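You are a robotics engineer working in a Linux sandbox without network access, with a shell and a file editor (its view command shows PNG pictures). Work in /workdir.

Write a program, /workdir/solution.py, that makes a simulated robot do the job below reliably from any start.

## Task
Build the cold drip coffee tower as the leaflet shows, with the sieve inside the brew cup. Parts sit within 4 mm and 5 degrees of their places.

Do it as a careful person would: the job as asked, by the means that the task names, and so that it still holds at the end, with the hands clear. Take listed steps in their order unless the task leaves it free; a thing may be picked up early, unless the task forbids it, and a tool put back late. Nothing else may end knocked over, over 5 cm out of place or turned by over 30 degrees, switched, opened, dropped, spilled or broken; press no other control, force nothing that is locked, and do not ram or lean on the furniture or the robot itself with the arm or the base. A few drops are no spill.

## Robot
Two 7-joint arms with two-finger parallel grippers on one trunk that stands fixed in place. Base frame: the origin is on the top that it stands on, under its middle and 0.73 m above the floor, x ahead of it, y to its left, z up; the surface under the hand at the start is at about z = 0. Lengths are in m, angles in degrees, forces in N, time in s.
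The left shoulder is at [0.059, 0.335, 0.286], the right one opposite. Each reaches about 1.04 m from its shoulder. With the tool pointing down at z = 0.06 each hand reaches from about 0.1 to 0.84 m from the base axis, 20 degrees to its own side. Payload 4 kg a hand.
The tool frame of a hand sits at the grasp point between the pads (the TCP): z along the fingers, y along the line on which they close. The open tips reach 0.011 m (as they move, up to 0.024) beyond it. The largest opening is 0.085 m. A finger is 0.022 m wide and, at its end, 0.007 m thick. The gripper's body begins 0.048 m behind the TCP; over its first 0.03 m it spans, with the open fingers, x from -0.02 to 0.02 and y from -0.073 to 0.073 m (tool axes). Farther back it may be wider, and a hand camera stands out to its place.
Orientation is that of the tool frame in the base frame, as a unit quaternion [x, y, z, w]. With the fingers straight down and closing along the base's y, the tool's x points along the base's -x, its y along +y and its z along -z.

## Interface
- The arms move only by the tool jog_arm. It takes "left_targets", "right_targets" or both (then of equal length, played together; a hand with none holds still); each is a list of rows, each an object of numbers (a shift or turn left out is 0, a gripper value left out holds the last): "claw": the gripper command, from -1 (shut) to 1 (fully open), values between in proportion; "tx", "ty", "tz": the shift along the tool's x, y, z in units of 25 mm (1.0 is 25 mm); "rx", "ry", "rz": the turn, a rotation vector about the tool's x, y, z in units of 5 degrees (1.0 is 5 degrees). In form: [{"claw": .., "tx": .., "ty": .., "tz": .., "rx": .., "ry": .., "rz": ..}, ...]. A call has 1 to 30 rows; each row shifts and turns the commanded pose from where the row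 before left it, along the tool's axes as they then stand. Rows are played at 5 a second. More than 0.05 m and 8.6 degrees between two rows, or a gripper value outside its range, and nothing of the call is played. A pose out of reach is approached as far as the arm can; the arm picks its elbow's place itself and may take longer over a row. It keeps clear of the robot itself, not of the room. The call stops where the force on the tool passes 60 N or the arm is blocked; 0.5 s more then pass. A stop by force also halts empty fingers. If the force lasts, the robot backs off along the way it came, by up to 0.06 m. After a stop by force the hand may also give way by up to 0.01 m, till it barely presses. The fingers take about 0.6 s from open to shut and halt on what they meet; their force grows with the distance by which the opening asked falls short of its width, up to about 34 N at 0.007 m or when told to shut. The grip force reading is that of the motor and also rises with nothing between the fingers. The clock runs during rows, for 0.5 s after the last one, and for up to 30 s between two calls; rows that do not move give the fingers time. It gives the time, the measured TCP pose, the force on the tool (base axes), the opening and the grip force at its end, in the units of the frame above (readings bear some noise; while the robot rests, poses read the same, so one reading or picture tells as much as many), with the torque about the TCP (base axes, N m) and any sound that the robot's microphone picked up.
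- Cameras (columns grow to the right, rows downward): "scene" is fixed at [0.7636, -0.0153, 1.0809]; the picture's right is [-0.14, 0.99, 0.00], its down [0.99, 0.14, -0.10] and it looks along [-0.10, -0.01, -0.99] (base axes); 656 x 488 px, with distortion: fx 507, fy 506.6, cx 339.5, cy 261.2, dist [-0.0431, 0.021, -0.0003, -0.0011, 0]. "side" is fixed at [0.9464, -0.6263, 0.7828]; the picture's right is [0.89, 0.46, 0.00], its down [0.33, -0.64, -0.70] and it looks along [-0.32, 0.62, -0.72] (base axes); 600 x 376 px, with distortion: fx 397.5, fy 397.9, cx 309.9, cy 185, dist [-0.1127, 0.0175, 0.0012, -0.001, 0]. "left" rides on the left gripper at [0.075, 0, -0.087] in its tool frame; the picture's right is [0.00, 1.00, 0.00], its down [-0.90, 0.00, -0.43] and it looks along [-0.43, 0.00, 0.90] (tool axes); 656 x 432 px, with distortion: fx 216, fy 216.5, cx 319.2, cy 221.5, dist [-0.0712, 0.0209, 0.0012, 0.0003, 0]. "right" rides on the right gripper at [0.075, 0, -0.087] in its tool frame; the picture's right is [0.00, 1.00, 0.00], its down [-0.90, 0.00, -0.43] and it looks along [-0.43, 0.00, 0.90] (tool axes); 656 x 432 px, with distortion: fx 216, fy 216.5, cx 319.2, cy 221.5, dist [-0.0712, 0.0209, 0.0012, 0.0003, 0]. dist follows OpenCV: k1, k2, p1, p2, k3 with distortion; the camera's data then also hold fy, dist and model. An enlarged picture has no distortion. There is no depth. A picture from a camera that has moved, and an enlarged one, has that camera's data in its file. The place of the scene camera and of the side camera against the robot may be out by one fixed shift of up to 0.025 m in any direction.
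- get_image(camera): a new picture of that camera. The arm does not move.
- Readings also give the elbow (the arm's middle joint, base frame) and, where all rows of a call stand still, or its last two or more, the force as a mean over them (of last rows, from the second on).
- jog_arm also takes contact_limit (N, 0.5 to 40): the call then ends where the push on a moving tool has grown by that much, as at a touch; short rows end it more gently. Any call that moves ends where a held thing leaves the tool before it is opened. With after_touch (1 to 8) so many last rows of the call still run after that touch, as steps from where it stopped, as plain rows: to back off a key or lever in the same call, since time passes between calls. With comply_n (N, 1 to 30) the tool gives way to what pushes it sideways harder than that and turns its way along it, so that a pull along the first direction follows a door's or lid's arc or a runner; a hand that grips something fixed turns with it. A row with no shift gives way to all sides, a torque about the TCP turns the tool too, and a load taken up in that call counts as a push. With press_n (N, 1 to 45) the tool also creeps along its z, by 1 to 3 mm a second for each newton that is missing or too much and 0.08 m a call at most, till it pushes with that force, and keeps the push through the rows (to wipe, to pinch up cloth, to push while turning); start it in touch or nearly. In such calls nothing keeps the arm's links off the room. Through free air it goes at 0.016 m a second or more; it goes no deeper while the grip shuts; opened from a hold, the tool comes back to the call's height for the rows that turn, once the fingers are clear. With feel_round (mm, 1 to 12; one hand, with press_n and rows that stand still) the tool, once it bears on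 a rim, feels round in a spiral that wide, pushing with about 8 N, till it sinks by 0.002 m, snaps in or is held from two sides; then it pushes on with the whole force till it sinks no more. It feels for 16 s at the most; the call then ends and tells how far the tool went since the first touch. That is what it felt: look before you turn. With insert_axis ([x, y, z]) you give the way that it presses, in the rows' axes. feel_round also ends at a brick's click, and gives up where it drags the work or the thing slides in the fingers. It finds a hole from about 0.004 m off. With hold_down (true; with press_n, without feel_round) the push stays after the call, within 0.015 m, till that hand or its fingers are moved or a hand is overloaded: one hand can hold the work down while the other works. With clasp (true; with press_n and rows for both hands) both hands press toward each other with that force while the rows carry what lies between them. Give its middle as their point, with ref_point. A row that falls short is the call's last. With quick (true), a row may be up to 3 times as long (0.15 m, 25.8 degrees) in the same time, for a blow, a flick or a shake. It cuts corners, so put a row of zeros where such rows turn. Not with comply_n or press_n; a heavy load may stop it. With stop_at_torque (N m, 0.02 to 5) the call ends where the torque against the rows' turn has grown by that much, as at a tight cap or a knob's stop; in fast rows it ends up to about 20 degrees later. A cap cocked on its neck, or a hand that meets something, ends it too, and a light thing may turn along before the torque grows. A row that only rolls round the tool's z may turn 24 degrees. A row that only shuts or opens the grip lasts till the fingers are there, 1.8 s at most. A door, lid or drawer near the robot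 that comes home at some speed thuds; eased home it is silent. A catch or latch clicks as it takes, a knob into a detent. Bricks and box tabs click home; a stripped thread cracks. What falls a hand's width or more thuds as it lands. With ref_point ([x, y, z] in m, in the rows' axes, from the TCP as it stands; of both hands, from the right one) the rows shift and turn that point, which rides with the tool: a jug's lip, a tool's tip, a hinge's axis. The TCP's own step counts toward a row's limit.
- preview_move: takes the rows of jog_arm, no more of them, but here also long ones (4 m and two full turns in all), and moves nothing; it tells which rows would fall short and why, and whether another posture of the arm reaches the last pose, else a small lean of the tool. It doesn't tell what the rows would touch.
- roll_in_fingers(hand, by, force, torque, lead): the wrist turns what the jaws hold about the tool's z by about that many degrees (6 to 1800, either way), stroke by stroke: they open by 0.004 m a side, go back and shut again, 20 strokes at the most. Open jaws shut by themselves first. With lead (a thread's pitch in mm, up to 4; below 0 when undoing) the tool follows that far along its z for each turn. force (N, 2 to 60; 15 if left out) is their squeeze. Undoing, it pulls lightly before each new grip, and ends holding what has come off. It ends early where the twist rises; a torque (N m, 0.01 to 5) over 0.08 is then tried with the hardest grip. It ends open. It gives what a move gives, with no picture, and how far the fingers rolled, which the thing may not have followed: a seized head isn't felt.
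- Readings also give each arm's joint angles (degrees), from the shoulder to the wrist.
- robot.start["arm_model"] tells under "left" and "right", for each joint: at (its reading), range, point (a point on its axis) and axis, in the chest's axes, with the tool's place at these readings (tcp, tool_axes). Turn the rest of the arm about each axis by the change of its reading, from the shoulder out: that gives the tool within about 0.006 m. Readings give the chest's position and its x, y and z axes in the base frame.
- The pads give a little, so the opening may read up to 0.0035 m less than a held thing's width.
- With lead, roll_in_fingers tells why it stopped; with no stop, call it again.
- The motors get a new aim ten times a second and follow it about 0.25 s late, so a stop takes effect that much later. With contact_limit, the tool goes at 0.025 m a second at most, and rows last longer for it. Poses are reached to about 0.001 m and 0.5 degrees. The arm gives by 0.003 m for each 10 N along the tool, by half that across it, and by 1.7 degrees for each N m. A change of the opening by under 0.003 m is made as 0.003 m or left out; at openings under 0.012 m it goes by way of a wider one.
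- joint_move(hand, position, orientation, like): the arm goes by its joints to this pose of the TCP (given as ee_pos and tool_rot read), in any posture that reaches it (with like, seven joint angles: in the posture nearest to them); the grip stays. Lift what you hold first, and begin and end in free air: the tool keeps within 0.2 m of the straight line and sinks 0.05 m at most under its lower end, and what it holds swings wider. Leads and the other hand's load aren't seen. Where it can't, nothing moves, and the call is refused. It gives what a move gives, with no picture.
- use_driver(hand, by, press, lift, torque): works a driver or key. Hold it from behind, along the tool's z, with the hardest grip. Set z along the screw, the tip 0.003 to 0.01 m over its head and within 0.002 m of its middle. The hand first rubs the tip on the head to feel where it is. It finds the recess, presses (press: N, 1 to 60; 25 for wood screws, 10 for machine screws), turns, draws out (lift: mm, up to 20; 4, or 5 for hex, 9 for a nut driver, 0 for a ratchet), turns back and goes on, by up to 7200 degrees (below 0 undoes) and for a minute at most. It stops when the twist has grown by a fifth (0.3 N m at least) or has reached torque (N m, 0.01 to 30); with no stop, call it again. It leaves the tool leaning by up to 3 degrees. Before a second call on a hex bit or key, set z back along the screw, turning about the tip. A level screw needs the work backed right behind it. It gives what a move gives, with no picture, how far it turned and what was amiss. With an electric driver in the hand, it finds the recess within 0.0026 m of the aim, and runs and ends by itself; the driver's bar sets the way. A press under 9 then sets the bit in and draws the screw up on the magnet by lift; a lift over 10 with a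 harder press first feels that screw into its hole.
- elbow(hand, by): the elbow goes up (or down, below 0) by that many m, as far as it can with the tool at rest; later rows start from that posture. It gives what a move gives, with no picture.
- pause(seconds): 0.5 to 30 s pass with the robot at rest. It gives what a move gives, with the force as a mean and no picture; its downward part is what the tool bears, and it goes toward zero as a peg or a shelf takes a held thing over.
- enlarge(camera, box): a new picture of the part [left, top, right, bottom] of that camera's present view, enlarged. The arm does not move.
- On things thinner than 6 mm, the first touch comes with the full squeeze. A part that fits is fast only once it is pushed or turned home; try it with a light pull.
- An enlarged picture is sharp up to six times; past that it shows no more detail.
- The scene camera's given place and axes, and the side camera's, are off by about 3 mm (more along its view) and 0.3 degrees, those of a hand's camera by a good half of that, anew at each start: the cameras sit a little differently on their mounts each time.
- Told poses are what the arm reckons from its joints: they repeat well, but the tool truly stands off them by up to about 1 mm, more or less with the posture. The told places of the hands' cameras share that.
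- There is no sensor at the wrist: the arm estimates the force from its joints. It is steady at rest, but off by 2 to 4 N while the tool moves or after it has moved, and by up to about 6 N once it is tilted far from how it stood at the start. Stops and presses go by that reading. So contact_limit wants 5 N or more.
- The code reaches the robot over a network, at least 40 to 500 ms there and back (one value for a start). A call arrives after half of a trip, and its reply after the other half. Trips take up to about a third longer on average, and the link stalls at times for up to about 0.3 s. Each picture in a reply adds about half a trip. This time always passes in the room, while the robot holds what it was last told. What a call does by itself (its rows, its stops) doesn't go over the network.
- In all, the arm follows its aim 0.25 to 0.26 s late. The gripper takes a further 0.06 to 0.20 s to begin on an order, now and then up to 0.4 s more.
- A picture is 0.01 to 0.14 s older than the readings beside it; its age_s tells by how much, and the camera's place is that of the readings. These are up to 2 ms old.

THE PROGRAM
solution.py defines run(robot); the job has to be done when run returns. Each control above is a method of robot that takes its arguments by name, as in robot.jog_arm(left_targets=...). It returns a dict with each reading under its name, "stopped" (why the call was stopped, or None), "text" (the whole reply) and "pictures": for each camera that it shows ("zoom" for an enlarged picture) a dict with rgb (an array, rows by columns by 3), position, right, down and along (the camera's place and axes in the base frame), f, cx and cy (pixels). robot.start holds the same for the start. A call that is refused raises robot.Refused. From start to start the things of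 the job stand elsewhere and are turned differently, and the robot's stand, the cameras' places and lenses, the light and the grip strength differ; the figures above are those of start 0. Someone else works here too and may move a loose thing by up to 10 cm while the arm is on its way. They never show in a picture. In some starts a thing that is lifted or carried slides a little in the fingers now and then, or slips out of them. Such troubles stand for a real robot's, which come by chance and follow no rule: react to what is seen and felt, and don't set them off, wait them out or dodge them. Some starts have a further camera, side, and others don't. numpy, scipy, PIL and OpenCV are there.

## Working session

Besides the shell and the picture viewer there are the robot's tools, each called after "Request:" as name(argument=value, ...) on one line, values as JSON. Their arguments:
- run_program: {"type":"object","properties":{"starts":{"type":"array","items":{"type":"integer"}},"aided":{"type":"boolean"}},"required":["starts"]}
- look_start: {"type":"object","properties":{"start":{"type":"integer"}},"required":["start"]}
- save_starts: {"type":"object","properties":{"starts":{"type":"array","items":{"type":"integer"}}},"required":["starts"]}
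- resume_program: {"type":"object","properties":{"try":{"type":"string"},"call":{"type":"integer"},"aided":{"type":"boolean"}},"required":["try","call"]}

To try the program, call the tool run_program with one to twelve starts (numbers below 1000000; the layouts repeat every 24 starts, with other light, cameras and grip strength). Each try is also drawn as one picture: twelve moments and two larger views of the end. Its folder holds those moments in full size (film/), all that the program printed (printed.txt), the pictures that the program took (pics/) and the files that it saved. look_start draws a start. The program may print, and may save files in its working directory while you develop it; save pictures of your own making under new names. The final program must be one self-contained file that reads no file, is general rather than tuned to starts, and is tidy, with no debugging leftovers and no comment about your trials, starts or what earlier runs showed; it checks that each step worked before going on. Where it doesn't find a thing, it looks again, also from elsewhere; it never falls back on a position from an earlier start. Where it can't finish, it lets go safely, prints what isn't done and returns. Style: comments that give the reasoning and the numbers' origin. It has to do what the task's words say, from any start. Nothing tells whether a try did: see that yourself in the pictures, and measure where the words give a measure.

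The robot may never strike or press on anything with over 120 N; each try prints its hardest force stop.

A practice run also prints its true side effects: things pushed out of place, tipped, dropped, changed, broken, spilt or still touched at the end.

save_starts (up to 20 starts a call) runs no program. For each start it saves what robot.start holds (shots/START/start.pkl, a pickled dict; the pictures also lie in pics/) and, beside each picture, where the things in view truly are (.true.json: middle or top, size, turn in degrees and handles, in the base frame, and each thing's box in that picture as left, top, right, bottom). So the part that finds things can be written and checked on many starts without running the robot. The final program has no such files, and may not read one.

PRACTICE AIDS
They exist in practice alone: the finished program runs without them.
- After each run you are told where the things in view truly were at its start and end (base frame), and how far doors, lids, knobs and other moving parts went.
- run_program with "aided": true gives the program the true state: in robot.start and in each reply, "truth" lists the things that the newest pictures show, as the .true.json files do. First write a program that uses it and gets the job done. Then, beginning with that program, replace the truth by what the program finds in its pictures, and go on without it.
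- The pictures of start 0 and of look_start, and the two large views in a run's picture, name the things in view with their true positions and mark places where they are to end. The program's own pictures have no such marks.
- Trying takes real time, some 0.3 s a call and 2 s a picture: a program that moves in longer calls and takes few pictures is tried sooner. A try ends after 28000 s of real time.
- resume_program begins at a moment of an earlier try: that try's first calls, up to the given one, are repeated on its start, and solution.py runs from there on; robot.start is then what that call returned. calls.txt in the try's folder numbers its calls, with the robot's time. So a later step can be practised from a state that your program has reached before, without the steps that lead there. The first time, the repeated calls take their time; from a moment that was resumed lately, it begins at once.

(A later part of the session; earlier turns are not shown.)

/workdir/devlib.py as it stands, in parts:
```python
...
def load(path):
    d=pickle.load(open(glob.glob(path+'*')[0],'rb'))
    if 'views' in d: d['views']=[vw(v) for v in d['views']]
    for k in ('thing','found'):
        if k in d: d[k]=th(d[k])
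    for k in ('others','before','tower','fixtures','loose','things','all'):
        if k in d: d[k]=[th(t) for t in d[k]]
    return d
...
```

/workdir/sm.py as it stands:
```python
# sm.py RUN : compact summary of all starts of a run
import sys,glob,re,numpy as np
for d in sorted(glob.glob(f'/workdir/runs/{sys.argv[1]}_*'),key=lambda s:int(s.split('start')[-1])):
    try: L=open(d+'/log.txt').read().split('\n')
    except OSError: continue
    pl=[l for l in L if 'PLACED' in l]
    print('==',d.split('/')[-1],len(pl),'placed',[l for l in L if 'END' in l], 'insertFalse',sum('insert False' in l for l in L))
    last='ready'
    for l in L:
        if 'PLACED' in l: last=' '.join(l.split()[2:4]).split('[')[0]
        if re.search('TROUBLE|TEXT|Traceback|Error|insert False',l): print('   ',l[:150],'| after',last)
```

```bash
cd /workdir; python sm.py 019 | head -20; head -24 runs/019_start26/log.txt | cut -c1-250; python - <<'E'
import pickle,numpy as np
for n in range(44):
    try: s=pickle.load(open(f'/workdir/shots/{n}/start.pkl','rb'))
    except OSError: continue
    print(n,np.round(s['left_ee_pos'],2),np.round(s['left_joint angles']).astype(int),np.round(s['right_ee_pos'],2),np.round(s['right_joint angles']).astype(int),np.round(s['chest position'],3))
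E
```

```text
== 019_start20 15 placed ['1164.8 END real 1392 rss 444 MB'] insertFalse 0
     995.0 TROUBLE the lid slipped out of the fingers | after reservoir 
== 019_start21 15 placed ['1037.8 END real 1290 rss 441 MB'] insertFalse 0
== 019_start22 15 placed [' 994.0 END real 1236 rss 447 MB'] insertFalse 0
== 019_start23 15 placed ['1210.7 END real 1447 rss 447 MB'] insertFalse 1
     487.2   insert False miss 29.1 | after ring 
== 019_start25 15 placed ['1049.8 END real 1289 rss 448 MB'] insertFalse 0
== 019_start26 0 placed [' 374.1 END real 279 rss 455 MB'] insertFalse 0
      49.3 TROUBLE the right arm does not reach [ 0.55 -0.03  0.3 ] | after ready
      95.5 TROUBLE the right arm does not reach [ 0.55 -0.03  0.3 ] | after ready
     143.7 TROUBLE the right arm does not reach [ 0.55 -0.03  0.3 ] | after ready
     190.4 TROUBLE the right arm does not reach [ 0.55 -0.03  0.3 ] | after ready
     235.0 TROUBLE the right arm does not reach [ 0.55 -0.03  0.3 ] | after ready
     281.7 TROUBLE the right arm does not reach [ 0.55 -0.03  0.3 ] | after ready
     327.8 TROUBLE the right arm does not reach [ 0.55 -0.03  0.3 ] | after ready
     374.1 TROUBLE the right arm does not reach [ 0.55 -0.03  0.3 ] | after ready
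  21.3     move left [ 0.55 -0.01  0.3 ] err 3.7 mm 0.58 deg j [ 23  47 -36  44  26  95 118] pred [ 28  96 117] strain 0.42
  35.1 calibrate left base [550.7 -24.9   8. ] tilt 0.0 [-0.16 -2.51 -1.86] [-0.16 -0.02  0.04] [0.86 0.93 0.9  0.92] [-0.03  0.09  0.18] [ 0.    0.08 -0.2 ] [ 0.22 -0.09 -0.02] [-0.17 -0.07  0.03]
  42.7     move left [0.42 0.52 0.34] err 2.2 mm 0.36 deg j [-16  13  16  86  -4  82  61] pred [-3 82 60] strain 0.00
  49.3 TROUBLE the right arm does not reach [ 0.55 -0.03  0.3 ]
  52.8     move right [ 0.54 -0.07  0.34] err 21.4 mm 0.00 deg j [176 -53  93  62  56 104 105] pred [ -55  105 -104] strain 0.62
  67.3     move left [ 0.55 -0.01  0.3 ] err 2.9 mm 0.46 deg j [ 28  44 -20  45  14  93 123] pred [ 16  93 122] strain 0.38
  81.1 calibrate left base [550.6 -24.9   7.2] tilt 0.0 [-0.03 -2.8  -1.24] [-0.15 -0.01  0.03] [0.86 0.93 0.89 0.92] [-0.08 -0.01  0.27] [-0.07 -0.12 -0.3 ] [ 0.04  0.18 -0.06] [ 0.12 -0.05  0.11]
  88.8     move left [0.42 0.52 0.34] err 3.1 mm 0.46 deg j [-4 14 32 85 -8 82 66] pred [-7 82 65] strain 0.00
  95.5 TROUBLE the right arm does not reach [ 0.55 -0.03  0.3 ]
  99.8     move right [ 0.54 -0.07  0.34] err 23.0 mm 0.87 deg j [175 -54  90  62  58 105 118] pred [ -58  106 -117] strain 0.70
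 104.9     move right [ 0.42 -0.52  0.34] err 2.0 mm 0.16 deg j [ 99 -30  97  87  30  89  29] pred [-29  90 -28] strain 0.00
 129.0 calibrate left base [550.7 -24.8   7.6] tilt 0.0 [-0.05 -2.44 -1.55] [-0.15  0.    0.05] [0.85 0.93 0.9  0.91] [-0.25  0.1   0.06] [ 0.17  0.06 -0.13] [ 0.07 -0.03  0.06] [ 0.02 -0.12  0.03]
 143.7 TROUBLE the right arm does not reach [ 0.55 -0.03  0.3 ]
 147.9     move right [ 0.54 -0.07  0.34] err 23.2 mm 0.99 deg j [176 -52  95  61  54 103 119] pred [ -54  104 -118] strain 0.54
 162.1     move left [ 0.55 -0.01  0.3 ] err 3.8 mm 0.32 deg j [ 38  42   7  47  -5  92 132] pred [ -3  92 131] strain 0.58
 176.3 calibrate left base [550.6 -24.7   8.4] tilt 0.0 [-0.05 -2.27 -2.18] [-0.17 -0.01  0.05] [0.86 0.92 0.9  0.91] [-0.12 -0.06  0.32] [ 0.01  0.15 -0.33] [ 0.17 -0.08 -0.05] [-0.05 -0.01  0.04]
 190.4 TROUBLE the right arm does not reach [ 0.55 -0.03  0.3 ]
 193.1     move right [ 0.54 -0.07  0.34] err 24.1 mm 0.49 deg j [176 -52  96  62  53 102 106] pred [ -52  103 -105] strain 0.50
 221.3 calibrate left base [550.6 -24.9   7.8] tilt 0.0 [-0.01 -2.6  -1.68] [-0.13 -0.    0.05] [0.85 0.92 0.9  0.91] [-0.05  0.11  0.12] [ 0.01  0.03 -0.16] [ 0.18 -0.02 -0.06] [-0.13 -0.11  0.11]
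 235.0 TROUBLE the right arm does not reach [ 0.55 -0.03  0.3 ]
 239.3     move right [ 0.54 -0.07  0.34] err 23.5 mm 0.47 deg j [176 -52  95  61  54 103 105] pred [ -54  104 -105] strain 0.57
 244.0     move right [ 0.42 -0.52  0.34] err 3.1 mm 0.56 deg j [ 99 -28 101  87  27  87  32] pred [-26  87 -31] strain 0.00
 266.9 calibrate left base [550.6 -24.7   7.8] tilt 0.0 [-0.1  -2.5  -1.82] [-0.15 -0.    0.05] [0.86 0.92 0.9  0.92] [-0.03 -0.06  0.1 ] [ 0.04 -0.03 -0.11] [-0.04 -0.   -0.01] [0.04 0.1  0.03]
 281.7 TROUBLE the right arm does not reach [ 0.55 -0.03  0.3 ]
0 [0.44 0.15 0.29] [ -7  23 -47  90  17  75 138] [ 0.48 -0.26  0.33] [-35  32 -75  83  31  88 141] [ 0.    -0.     0.286]
1 [0.42 0.19 0.35] [ -2  12 -29  86   6  83 153] [ 0.43 -0.17  0.26] [ -9  21 -44  96  15  69 141] [ 0.    -0.     0.286]
2 [0.44 0.14 0.28] [ -2  21 -39  91  14  73 140] [ 0.48 -0.25  0.31] [-33  34 -75  84  33  87 139] [-0.    -0.     0.286]
3 [0.44 0.12 0.29] [  3  23 -37  86  14  76 139] [ 0.49 -0.23  0.27] [-25  32 -62  88  29  78 141] [ 0.    -0.     0.286]
4 [0.5  0.22 0.28] [-17  28 -48  84  21  77 147] [ 0.42 -0.19  0.33] [-20  18 -56  89  15  81 143] [-0.     0.     0.286]
5 [0.43 0.17 0.34] [  4  14 -25  87   6  81 151] [ 0.42 -0.18  0.3 ] [-12  18 -46  92  13  76 144] [0.    0.    0.286]
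6 [0.45 0.1  0.3 ] [ 11  23 -29  81  11  79 139] [ 0.47 -0.28  0.34] [-40  34 -82  84  34  91 140] [-0.    -0.     0.286]
7 [0.47 0.27 0.26] [-36  34 -70  93  33  76 140] [ 0.44 -0.13  0.3 ] [  0  22 -40  86  14  77 139] [ 0.    -0.     0.286]
8 [0.36 0.1  0.36] [ 20  11 -21  86   4  84 139] [ 0.49 -0.24  0.31] [-27  32 -66  82  29  85 142] [-0.     0.     0.286]
9 [0.43 0.15 0.29] [  0  19 -35  91  12  74 143] [ 0.41 -0.2   0.34] [-30  22 -72  88  21  85 138] [0.    0.    0.286]
10 [0.44 0.14 0.31] [  2  20 -34  86  11  77 143] [ 0.49 -0.24  0.31] [-28  31 -65  84  28  83 143] [0.    0.    0.286]
11 [0.47 0.26 0.26] [-20  22 -40  93  15  70 156] [ 0.43 -0.16  0.33] [ -6  19 -43  85  13  81 142] [0.    0.    0.286]
12 [0.45 0.11 0.31] [  7  22 -34  82  12  79 139] [ 0.46 -0.29  0.33] [-43  32 -80  86  31  88 143] [0.    0.    0.286]
13 [0.42 0.18 0.3 ] [  0  14 -28  94   7  74 151] [ 0.44 -0.12  0.32] [  3  22 -39  81  14  82 139] [-0.    -0.     0.286]
14 [0.4  0.23 0.33] [-33  13 -60  94  11  80 152] [ 0.51 -0.2   0.27] [-14  32 -50  84  24  76 142] [0.    0.    0.286]
15 [0.43 0.17 0.3 ] [ -3  17 -36  91  10  76 146] [ 0.49 -0.23  0.26] [-25  32 -60  89  28  75 142] [0.    0.    0.286]
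16 [0.45 0.09 0.27] [ 14  24 -26  85  11  74 139] [ 0.53 -0.27  0.27] [-26  37 -60  81  32  80 146] [ 0.    -0.     0.286]
17 [0.43 0.15 0.29] [ -1  19 -36  90  12  74 143] [ 0.45 -0.3   0.3 ] [-47  38 -88  92  38  88 137] [-0.    -0.     0.286]
18 [0.51 0.2  0.27] [-19  35 -61  82  31  80 137] [ 0.47 -0.27  0.3 ] [-37  36 -80  88  36  86 137] [-0.    -0.     0.286]
19 [0.45 0.12 0.31] [ 14  20 -22  83   7  78 144] [ 0.41 -0.2   0.35] [-31  21 -72  88  20  86 139] [-0.    -0.     0.286]
20 [0.42 0.2  0.28] [ -9  15 -37  98  10  70 150] [ 0.43 -0.16  0.28] [ -4  20 -41  92  14  73 142] [0.    0.    0.286]
21 [0.45 0.11 0.25] [ 12  24 -25  89  11  70 140] [ 0.47 -0.27  0.35] [-36  30 -74  80  28  90 144] [-0.    -0.     0.286]
22 [0.45 0.1  0.27] [ 10  25 -32  86  13  73 137] [ 0.46 -0.3   0.29] [-45  39 -87  93  39  86 135] [-0.     0.     0.286]
23 [0.44 0.13 0.26] [  3  23 -34  92  13  69 140] [ 0.54 -0.36  0.26] [  30   32   55   84  -26   78 -153] [-0.     0.     0.286]
24 [0.43 0.15 0.28] [  2  19 -32  92  10  72 144] [ 0.49 -0.23  0.3 ] [-25  33 -66  82  30  84 140] [ 0.    -0.     0.286]
25 [0.42 0.18 0.33] [ -6  15 -37  88   9  80 148] [ 0.41 -0.2   0.33] [-30  22 -72  90  21  83 138] [0.    0.    0.286]
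26 [0.43 0.15 0.36] [ -4  18 -42  80  12  86 143] [ 0.39 -0.25  0.34] [126 -30  78  98  30  89 130] [-0.    -0.     0.286]
27 [0.44 0.12 0.3 ] [ 10  21 -26  85   9  76 143] [ 0.48 -0.26  0.27] [-28  26 -55  91  22  74 150] [ 0.    -0.     0.286]
28 [0.47 0.28 0.27] [-39  36 -77  93  36  80 137] [ 0.44 -0.12  0.29] [  6  22 -33  86  12  75 140] [ 0.    -0.     0.286]
29 [0.4  0.23 0.34] [-41  30 -91  93  30  88 128] [ 0.44 -0.14  0.29] [ -1  21 -38  89  13  75 141] [-0.     0.     0.286]
30 [0.45 0.11 0.28] [  5  24 -36  86  14  75 138] [ 0.48 -0.26  0.27] [-34  34 -71  91  33  79 139] [0.    0.    0.286]
31 [0.47 0.28 0.25] [-39  35 -74  95  34  76 139] [ 0.44 -0.14  0.29] [  0  22 -39  88  14  76 140] [-0.     0.     0.286]
32 [0.45 0.1  0.27] [ 11  24 -29  87  12  73 139] [ 0.41 -0.21  0.36] [-34  20 -74  88  20  86 140] [-0.    -0.     0.286]
33 [0.43 0.16 0.35] [  0  17 -34  83   9  84 146] [ 0.47 -0.28  0.25] [-31  26 -55  96  23  70 150] [-0.    -0.     0.286]
34 [0.44 0.12 0.26] [ 12  22 -24  90   9  70 142] [ 0.49 -0.23  0.25] [-18  29 -48  89  22  72 146] [0.    0.    0.286]
35 [0.42 0.19 0.28] [ -6  15 -34  97   9  70 149] [ 0.42 -0.18  0.31] [-11  18 -46  91  13  77 144] [-0.    -0.     0.286]
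36 [0.46 0.58 0.29] [ -14   24   27   81  -11   78 -138] [ 0.42 -0.34  0.31] [-58  37 -95  96  37  89 141] [-0.    -0.     0.286]
37 [0.49 0.23 0.26] [-16  27 -44  89  20  72 149] [ 0.42 -0.64  0.34] [ -29   23   19   73   -7   86 -133] [0.    0.    0.286]
38 [0.46 0.28 0.28] [-28  21 -47  93  16  73 158] [ 0.35 -0.13  0.36] [ 24   6 -10  91   1  84 145] [-0.     0.     0.286]
39 [0.41 0.64 0.34] [ -28   22   22   74   -8   85 -131] [ 0.43 -0.15  0.27] [ -3  21 -39  92  14  71 141] [-0.     0.     0.286]
40 [0.44 0.13 0.26] [  4  23 -35  90  14  71 139] [ 0.48 -0.25  0.3 ] [-26  27 -57  85  23  80 148] [-0.    -0.     0.286]
41 [0.44 0.13 0.34] [  6  19 -31  81  10  83 144] [ 0.46 -0.29  0.33] [-42  33 -82  86  33  89 141] [ 0.    -0.     0.286]
42 [0.44 0.12 0.25] [  5  24 -34  91  14  69 138] [ 0.47 -0.28  0.26] [-40  41 -83  94  41  83 132] [-0.    -0.     0.286]
43 [0.45 0.09 0.29] [ 12  24 -28  83  11  76 139] [ 0.46 -0.28  0.34] [-40  31 -78  83  31  90 143] [0.    0.    0.286]
```

Request:
save_starts(starts=[44,45,46,47,48,49,50,51,52,53,54,55,56,57,58,59,60,61,62,63])

```text
shots/44: start.pkl, pics/000_scene.true.json, pics/000_right.true.json, pics/000_left.true.json, pics/000_side.true.json
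shots/45: start.pkl, pics/000_scene.true.json, pics/000_right.true.json, pics/000_left.true.json, pics/000_side.true.json
shots/46: start.pkl, pics/000_scene.true.json, pics/000_right.true.json, pics/000_left.true.json, pics/000_side.true.json
shots/47: start.pkl, pics/000_scene.true.json, pics/000_right.true.json, pics/000_left.true.json, pics/000_side.true.json
shots/48: start.pkl, pics/000_scene.true.json, pics/000_right.true.json, pics/000_left.true.json, pics/000_side.true.json
shots/49: start.pkl, pics/000_scene.true.json, pics/000_right.true.json, pics/000_left.true.json, pics/000_side.true.json
shots/50: start.pkl, pics/000_scene.true.json, pics/000_right.true.json, pics/000_left.true.json, pics/000_side.true.json
shots/51: start.pkl, pics/000_scene.true.json, pics/000_right.true.json, pics/000_left.true.json, pics/000_side.true.json
shots/52: start.pkl, pics/000_scene.true.json, pics/000_right.true.json, pics/000_left.true.json, pics/000_side.true.json
shots/53: start.pkl, pics/000_scene.true.json, pics/000_right.true.json, pics/000_left.true.json, pics/000_side.true.json
shots/54: start.pkl, pics/000_scene.true.json, pics/000_right.true.json, pics/000_left.true.json, pics/000_side.true.json
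shots/55: start.pkl, pics/000_scene.true.json, pics/000_right.true.json, pics/000_left.true.json, pics/000_side.true.json
shots/56: start.pkl, pics/000_scene.true.json, pics/000_right.true.json, pics/000_left.true.json, pics/000_side.true.json
shots/57: start.pkl, pics/000_scene.true.json, pics/000_right.true.json, pics/000_left.true.json, pics/000_side.true.json
shots/58: start.pkl, pics/000_scene.true.json, pics/000_right.true.json, pics/000_left.true.json, pics/000_side.true.json
shots/59: start.pkl, pics/000_scene.true.json, pics/000_right.true.json, pics/000_left.true.json, pics/000_side.true.json
shots/60: start.pkl, pics/000_scene.true.json, pics/000_right.true.json, pics/000_left.true.json, pics/000_side.true.json
shots/61: start.pkl, pics/000_scene.true.json, pics/000_right.true.json, pics/000_left.true.json, pics/000_side.true.json
shots/62: start.pkl, pics/000_scene.true.json, pics/000_right.true.json, pics/000_left.true.json, pics/000_side.true.json
shots/63: start.pkl, pics/000_scene.true.json, pics/000_right.true.json, pics/000_left.true.json, pics/000_side.true.json
```

Request:
save_starts(starts=[64,65,66,67,68,69,70,71,72,73,74,75,76,77,78,79,80,81,82,83])

```text
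shots/64: start.pkl, pics/000_scene.true.json, pics/000_right.true.json, pics/000_left.true.json, pics/000_side.true.json
shots/65: start.pkl, pics/000_scene.true.json, pics/000_right.true.json, pics/000_left.true.json, pics/000_side.true.json
shots/66: start.pkl, pics/000_scene.true.json, pics/000_right.true.json, pics/000_left.true.json, pics/000_side.true.json
shots/67: start.pkl, pics/000_scene.true.json, pics/000_right.true.json, pics/000_left.true.json, pics/000_side.true.json
shots/68: start.pkl, pics/000_scene.true.json, pics/000_right.true.json, pics/000_left.true.json, pics/000_side.true.json
shots/69: start.pkl, pics/000_scene.true.json, pics/000_right.true.json, pics/000_left.true.json, pics/000_side.true.json
shots/70: start.pkl, pics/000_scene.true.json, pics/000_right.true.json, pics/000_left.true.json, pics/000_side.true.json
shots/71: start.pkl, pics/000_scene.true.json, pics/000_right.true.json, pics/000_left.true.json, pics/000_side.true.json
shots/72: start.pkl, pics/000_scene.true.json, pics/000_right.true.json, pics/000_left.true.json, pics/000_side.true.json
shots/73: start.pkl, pics/000_scene.true.json, pics/000_right.true.json, pics/000_left.true.json, pics/000_side.true.json
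shots/74: start.pkl, pics/000_scene.true.json, pics/000_right.true.json, pics/000_left.true.json, pics/000_side.true.json
shots/75: start.pkl, pics/000_scene.true.json, pics/000_right.true.json, pics/000_left.true.json, pics/000_side.true.json
shots/76: start.pkl, pics/000_scene.true.json, pics/000_right.true.json, pics/000_left.true.json, pics/000_side.true.json
shots/77: start.pkl, pics/000_scene.true.json, pics/000_right.true.json, pics/000_left.true.json, pics/000_side.true.json
shots/78: start.pkl, pics/000_scene.true.json, pics/000_right.true.json, pics/000_left.true.json, pics/000_side.true.json
shots/79: start.pkl, pics/000_scene.true.json, pics/000_right.true.json, pics/000_left.true.json, pics/000_side.true.json
shots/80: start.pkl, pics/000_scene.true.json, pics/000_right.true.json, pics/000_left.true.json, pics/000_side.true.json
shots/81: start.pkl, pics/000_scene.true.json, pics/000_right.true.json, pics/000_left.true.json, pics/000_side.true.json
shots/82: start.pkl, pics/000_scene.true.json, pics/000_right.true.json, pics/000_left.true.json, pics/000_side.true.json
shots/83: start.pkl, pics/000_scene.true.json, pics/000_right.true.json, pics/000_left.true.json, pics/000_side.true.json
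```

Request:
save_starts(starts=[84,85,86,87,88,89,90,91,92,93,94,95,96,97,98,99,100,101,102,103])

```text
shots/84: start.pkl, pics/000_scene.true.json, pics/000_right.true.json, pics/000_left.true.json, pics/000_side.true.json
shots/85: start.pkl, pics/000_scene.true.json, pics/000_right.true.json, pics/000_left.true.json, pics/000_side.true.json
shots/86: start.pkl, pics/000_scene.true.json, pics/000_right.true.json, pics/000_left.true.json, pics/000_side.true.json
shots/87: start.pkl, pics/000_scene.true.json, pics/000_right.true.json, pics/000_left.true.json, pics/000_side.true.json
shots/88: start.pkl, pics/000_scene.true.json, pics/000_right.true.json, pics/000_left.true.json, pics/000_side.true.json
shots/89: start.pkl, pics/000_scene.true.json, pics/000_right.true.json, pics/000_left.true.json, pics/000_side.true.json
shots/90: start.pkl, pics/000_scene.true.json, pics/000_right.true.json, pics/000_left.true.json, pics/000_side.true.json
shots/91: start.pkl, pics/000_scene.true.json, pics/000_right.true.json, pics/000_left.true.json, pics/000_side.true.json
shots/92: start.pkl, pics/000_scene.true.json, pics/000_right.true.json, pics/000_left.true.json, pics/000_side.true.json
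shots/93: start.pkl, pics/000_scene.true.json, pics/000_right.true.json, pics/000_left.true.json, pics/000_side.true.json
shots/94: start.pkl, pics/000_scene.true.json, pics/000_right.true.json, pics/000_left.true.json, pics/000_side.true.json
shots/95: start.pkl, pics/000_scene.true.json, pics/000_right.true.json, pics/000_left.true.json, pics/000_side.true.json
shots/96: start.pkl, pics/000_scene.true.json, pics/000_right.true.json, pics/000_left.true.json, pics/000_side.true.json
shots/97: start.pkl, pics/000_scene.true.json, pics/000_right.true.json, pics/000_left.true.json, pics/000_side.true.json
shots/98: start.pkl, pics/000_scene.true.json, pics/000_right.true.json, pics/000_left.true.json, pics/000_side.true.json
shots/99: start.pkl, pics/000_scene.true.json, pics/000_right.true.json, pics/000_left.true.json, pics/000_side.true.json
shots/100: start.pkl, pics/000_scene.true.json, pics/000_right.true.json, pics/000_left.true.json, pics/000_side.true.json
shots/101: start.pkl, pics/000_scene.true.json, pics/000_right.true.json, pics/000_left.true.json, pics/000_side.true.json
shots/102: start.pkl, pics/000_scene.true.json, pics/000_right.true.json, pics/000_left.true.json, pics/000_side.true.json
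shots/103: start.pkl, pics/000_scene.true.json, pics/000_right.true.json, pics/000_left.true.json, pics/000_side.true.json
```

```bash
cd /workdir; cat > t22.py <<'E'
import pickle,numpy as np,json,glob,sys
from scipy.spatial.transform import Rotation as Ro
for n in range(int(sys.argv[1]),int(sys.argv[2])):
    try: s=pickle.load(open(f'/workdir/shots/{n}/start.pkl','rb'))
    except OSError: continue
    for h,sg in (('left',1),('right',-1)):
        j=np.array(s[h+'_joint angles']); p=np.array(s[h+'_ee_pos']); R=Ro.from_quat(s[h+'_tool_rot']).as_matrix()
        if j[1]<3 or abs(j[0])>60 or j[5]<50 or j[6]<100 or abs(p[1])>0.36 or p[2]<0.23 or p[0]<0.33 or abs(R[0,0]+1)>0.01: print(n,h,p.round(2),j.round().astype(int),R[:,0].round(2))
    t=[x for x in json.load(open(f'/workdir/shots/{n}/pics/000_scene.true.json'))['things'] if x['tilt']>3 and 'leaflet' not in x['name']]
    if t: print('     ',n,n%24,[(x['name'],x['centre'],x['tilt']) for x in t])
    c=s['pictures']['scene']; 
    if n%8==0: print('  cam',n,np.round(c['position'],2),c['rgb'].shape,round(c['f']),s['pictures']['left']['rgb'].shape,round(s['pictures']['left']['f']))
E
python t22.py 24 104
```

```text
      24 0 [('blue water reservoir', [0.567, 0.088, 0.041], 81)]
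  cam 24 [0.81 0.1  1.06] (488, 656, 3) 402 (432, 656, 3) 216
26 right [ 0.39 -0.25  0.34] [126 -30  78  98  30  89 130] [-1.  0. -0.]
      28 4 [('blue water reservoir', [0.502, 0.167, 0.047], 58)]
      30 6 [('blue water reservoir', [0.483, 0.101, 0.06], 5)]
  cam 32 [ 0.86 -0.27  1.04] (488, 656, 3) 532 (432, 656, 3) 216
      35 11 [('blue water reservoir', [0.578, 0.182, 0.037], 90)]
36 left [0.46 0.58 0.29] [ -14   24   27   81  -11   78 -138] [-1.  0.  0.]
37 right [ 0.42 -0.64  0.34] [ -29   23   19   73   -7   86 -133] [-1.  0.  0.]
39 left [0.41 0.64 0.34] [ -28   22   22   74   -8   85 -131] [-1.  0. -0.]
  cam 40 [0.93 0.13 1.04] (488, 656, 3) 471 (432, 656, 3) 216
      48 0 [('blue water reservoir', [0.567, 0.088, 0.041], 81)]
  cam 48 [0.82 0.18 1.05] (488, 656, 3) 397 (432, 656, 3) 216
      52 4 [('blue water reservoir', [0.502, 0.167, 0.047], 58)]
      54 6 [('blue water reservoir', [0.483, 0.101, 0.06], 5)]
56 left [0.44 0.61 0.28] [ -27   24   16   81   -6   76 -137] [-1.  0.  0.]
  cam 56 [ 0.93 -0.12  1.13] (488, 656, 3) 450 (432, 656, 3) 216
59 left [0.39 0.67 0.33] [ -36   22   15   75   -6   84 -129] [-1.  0.  0.]
      59 11 [('blue water reservoir', [0.578, 0.182, 0.037], 90)]
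  cam 64 [0.98 0.02 1.04] (488, 656, 3) 516 (432, 656, 3) 216
      72 0 [('blue water reservoir', [0.567, 0.088, 0.041], 81)]
  cam 72 [0.81 0.15 1.06] (488, 656, 3) 405 (432, 656, 3) 216
      76 4 [('blue water reservoir', [0.502, 0.167, 0.047], 58)]
      78 6 [('blue water reservoir', [0.483, 0.102, 0.06], 5)]
80 left [0.34 0.54 0.36] [ -20    5   19   93   -2   83 -141] [-1.  0. -0.]
80 right [ 0.51 -0.35  0.28] [  37   29   63   89  -26   78 -151] [-1.  0. -0.]
  cam 80 [0.98 0.03 1.15] (488, 656, 3) 544 (432, 656, 3) 216
81 right [ 0.38 -0.26  0.35] [121 -29  75  97  28  91 132] [-1. -0. -0.]
      83 11 [('blue water reservoir', [0.578, 0.182, 0.037], 90)]
85 left [0.39 0.67 0.3 ] [ -37   23   15   79   -6   79 -128] [-1.  0.  0.]
88 right [ 0.54 -0.38  0.26] [  25   32   52   82  -26   78 -152] [-1.  0. -0.]
  cam 88 [ 0.88 -0.2   1.06] (488, 656, 3) 482 (432, 656, 3) 216
92 left [0.38 0.67 0.3 ] [ -37   23   16   79   -6   78 -128] [-1.  0.  0.]
93 left [0.44 0.62 0.35] [ -20   23   28   71  -11   88 -134] [-1.  0.  0.]
95 left [0.44 0.61 0.28] [ -20   24   26   81  -11   77 -134] [-1.  0.  0.]
      96 0 [('blue water reservoir', [0.567, 0.088, 0.041], 81)]
  cam 96 [0.95 0.12 1.02] (488, 656, 3) 444 (432, 656, 3) 216
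97 left [0.39 0.67 0.3 ] [ -34   23   18   80   -7   78 -127] [-1.  0.  0.]
      100 4 [('blue water reservoir', [0.502, 0.167, 0.047], 58)]
102 right [ 0.51 -0.34  0.27] [  39   29   63   90  -27   77 -153] [-1.  0. -0.]
      102 6 [('blue water reservoir', [0.483, 0.101, 0.06], 5)]
```

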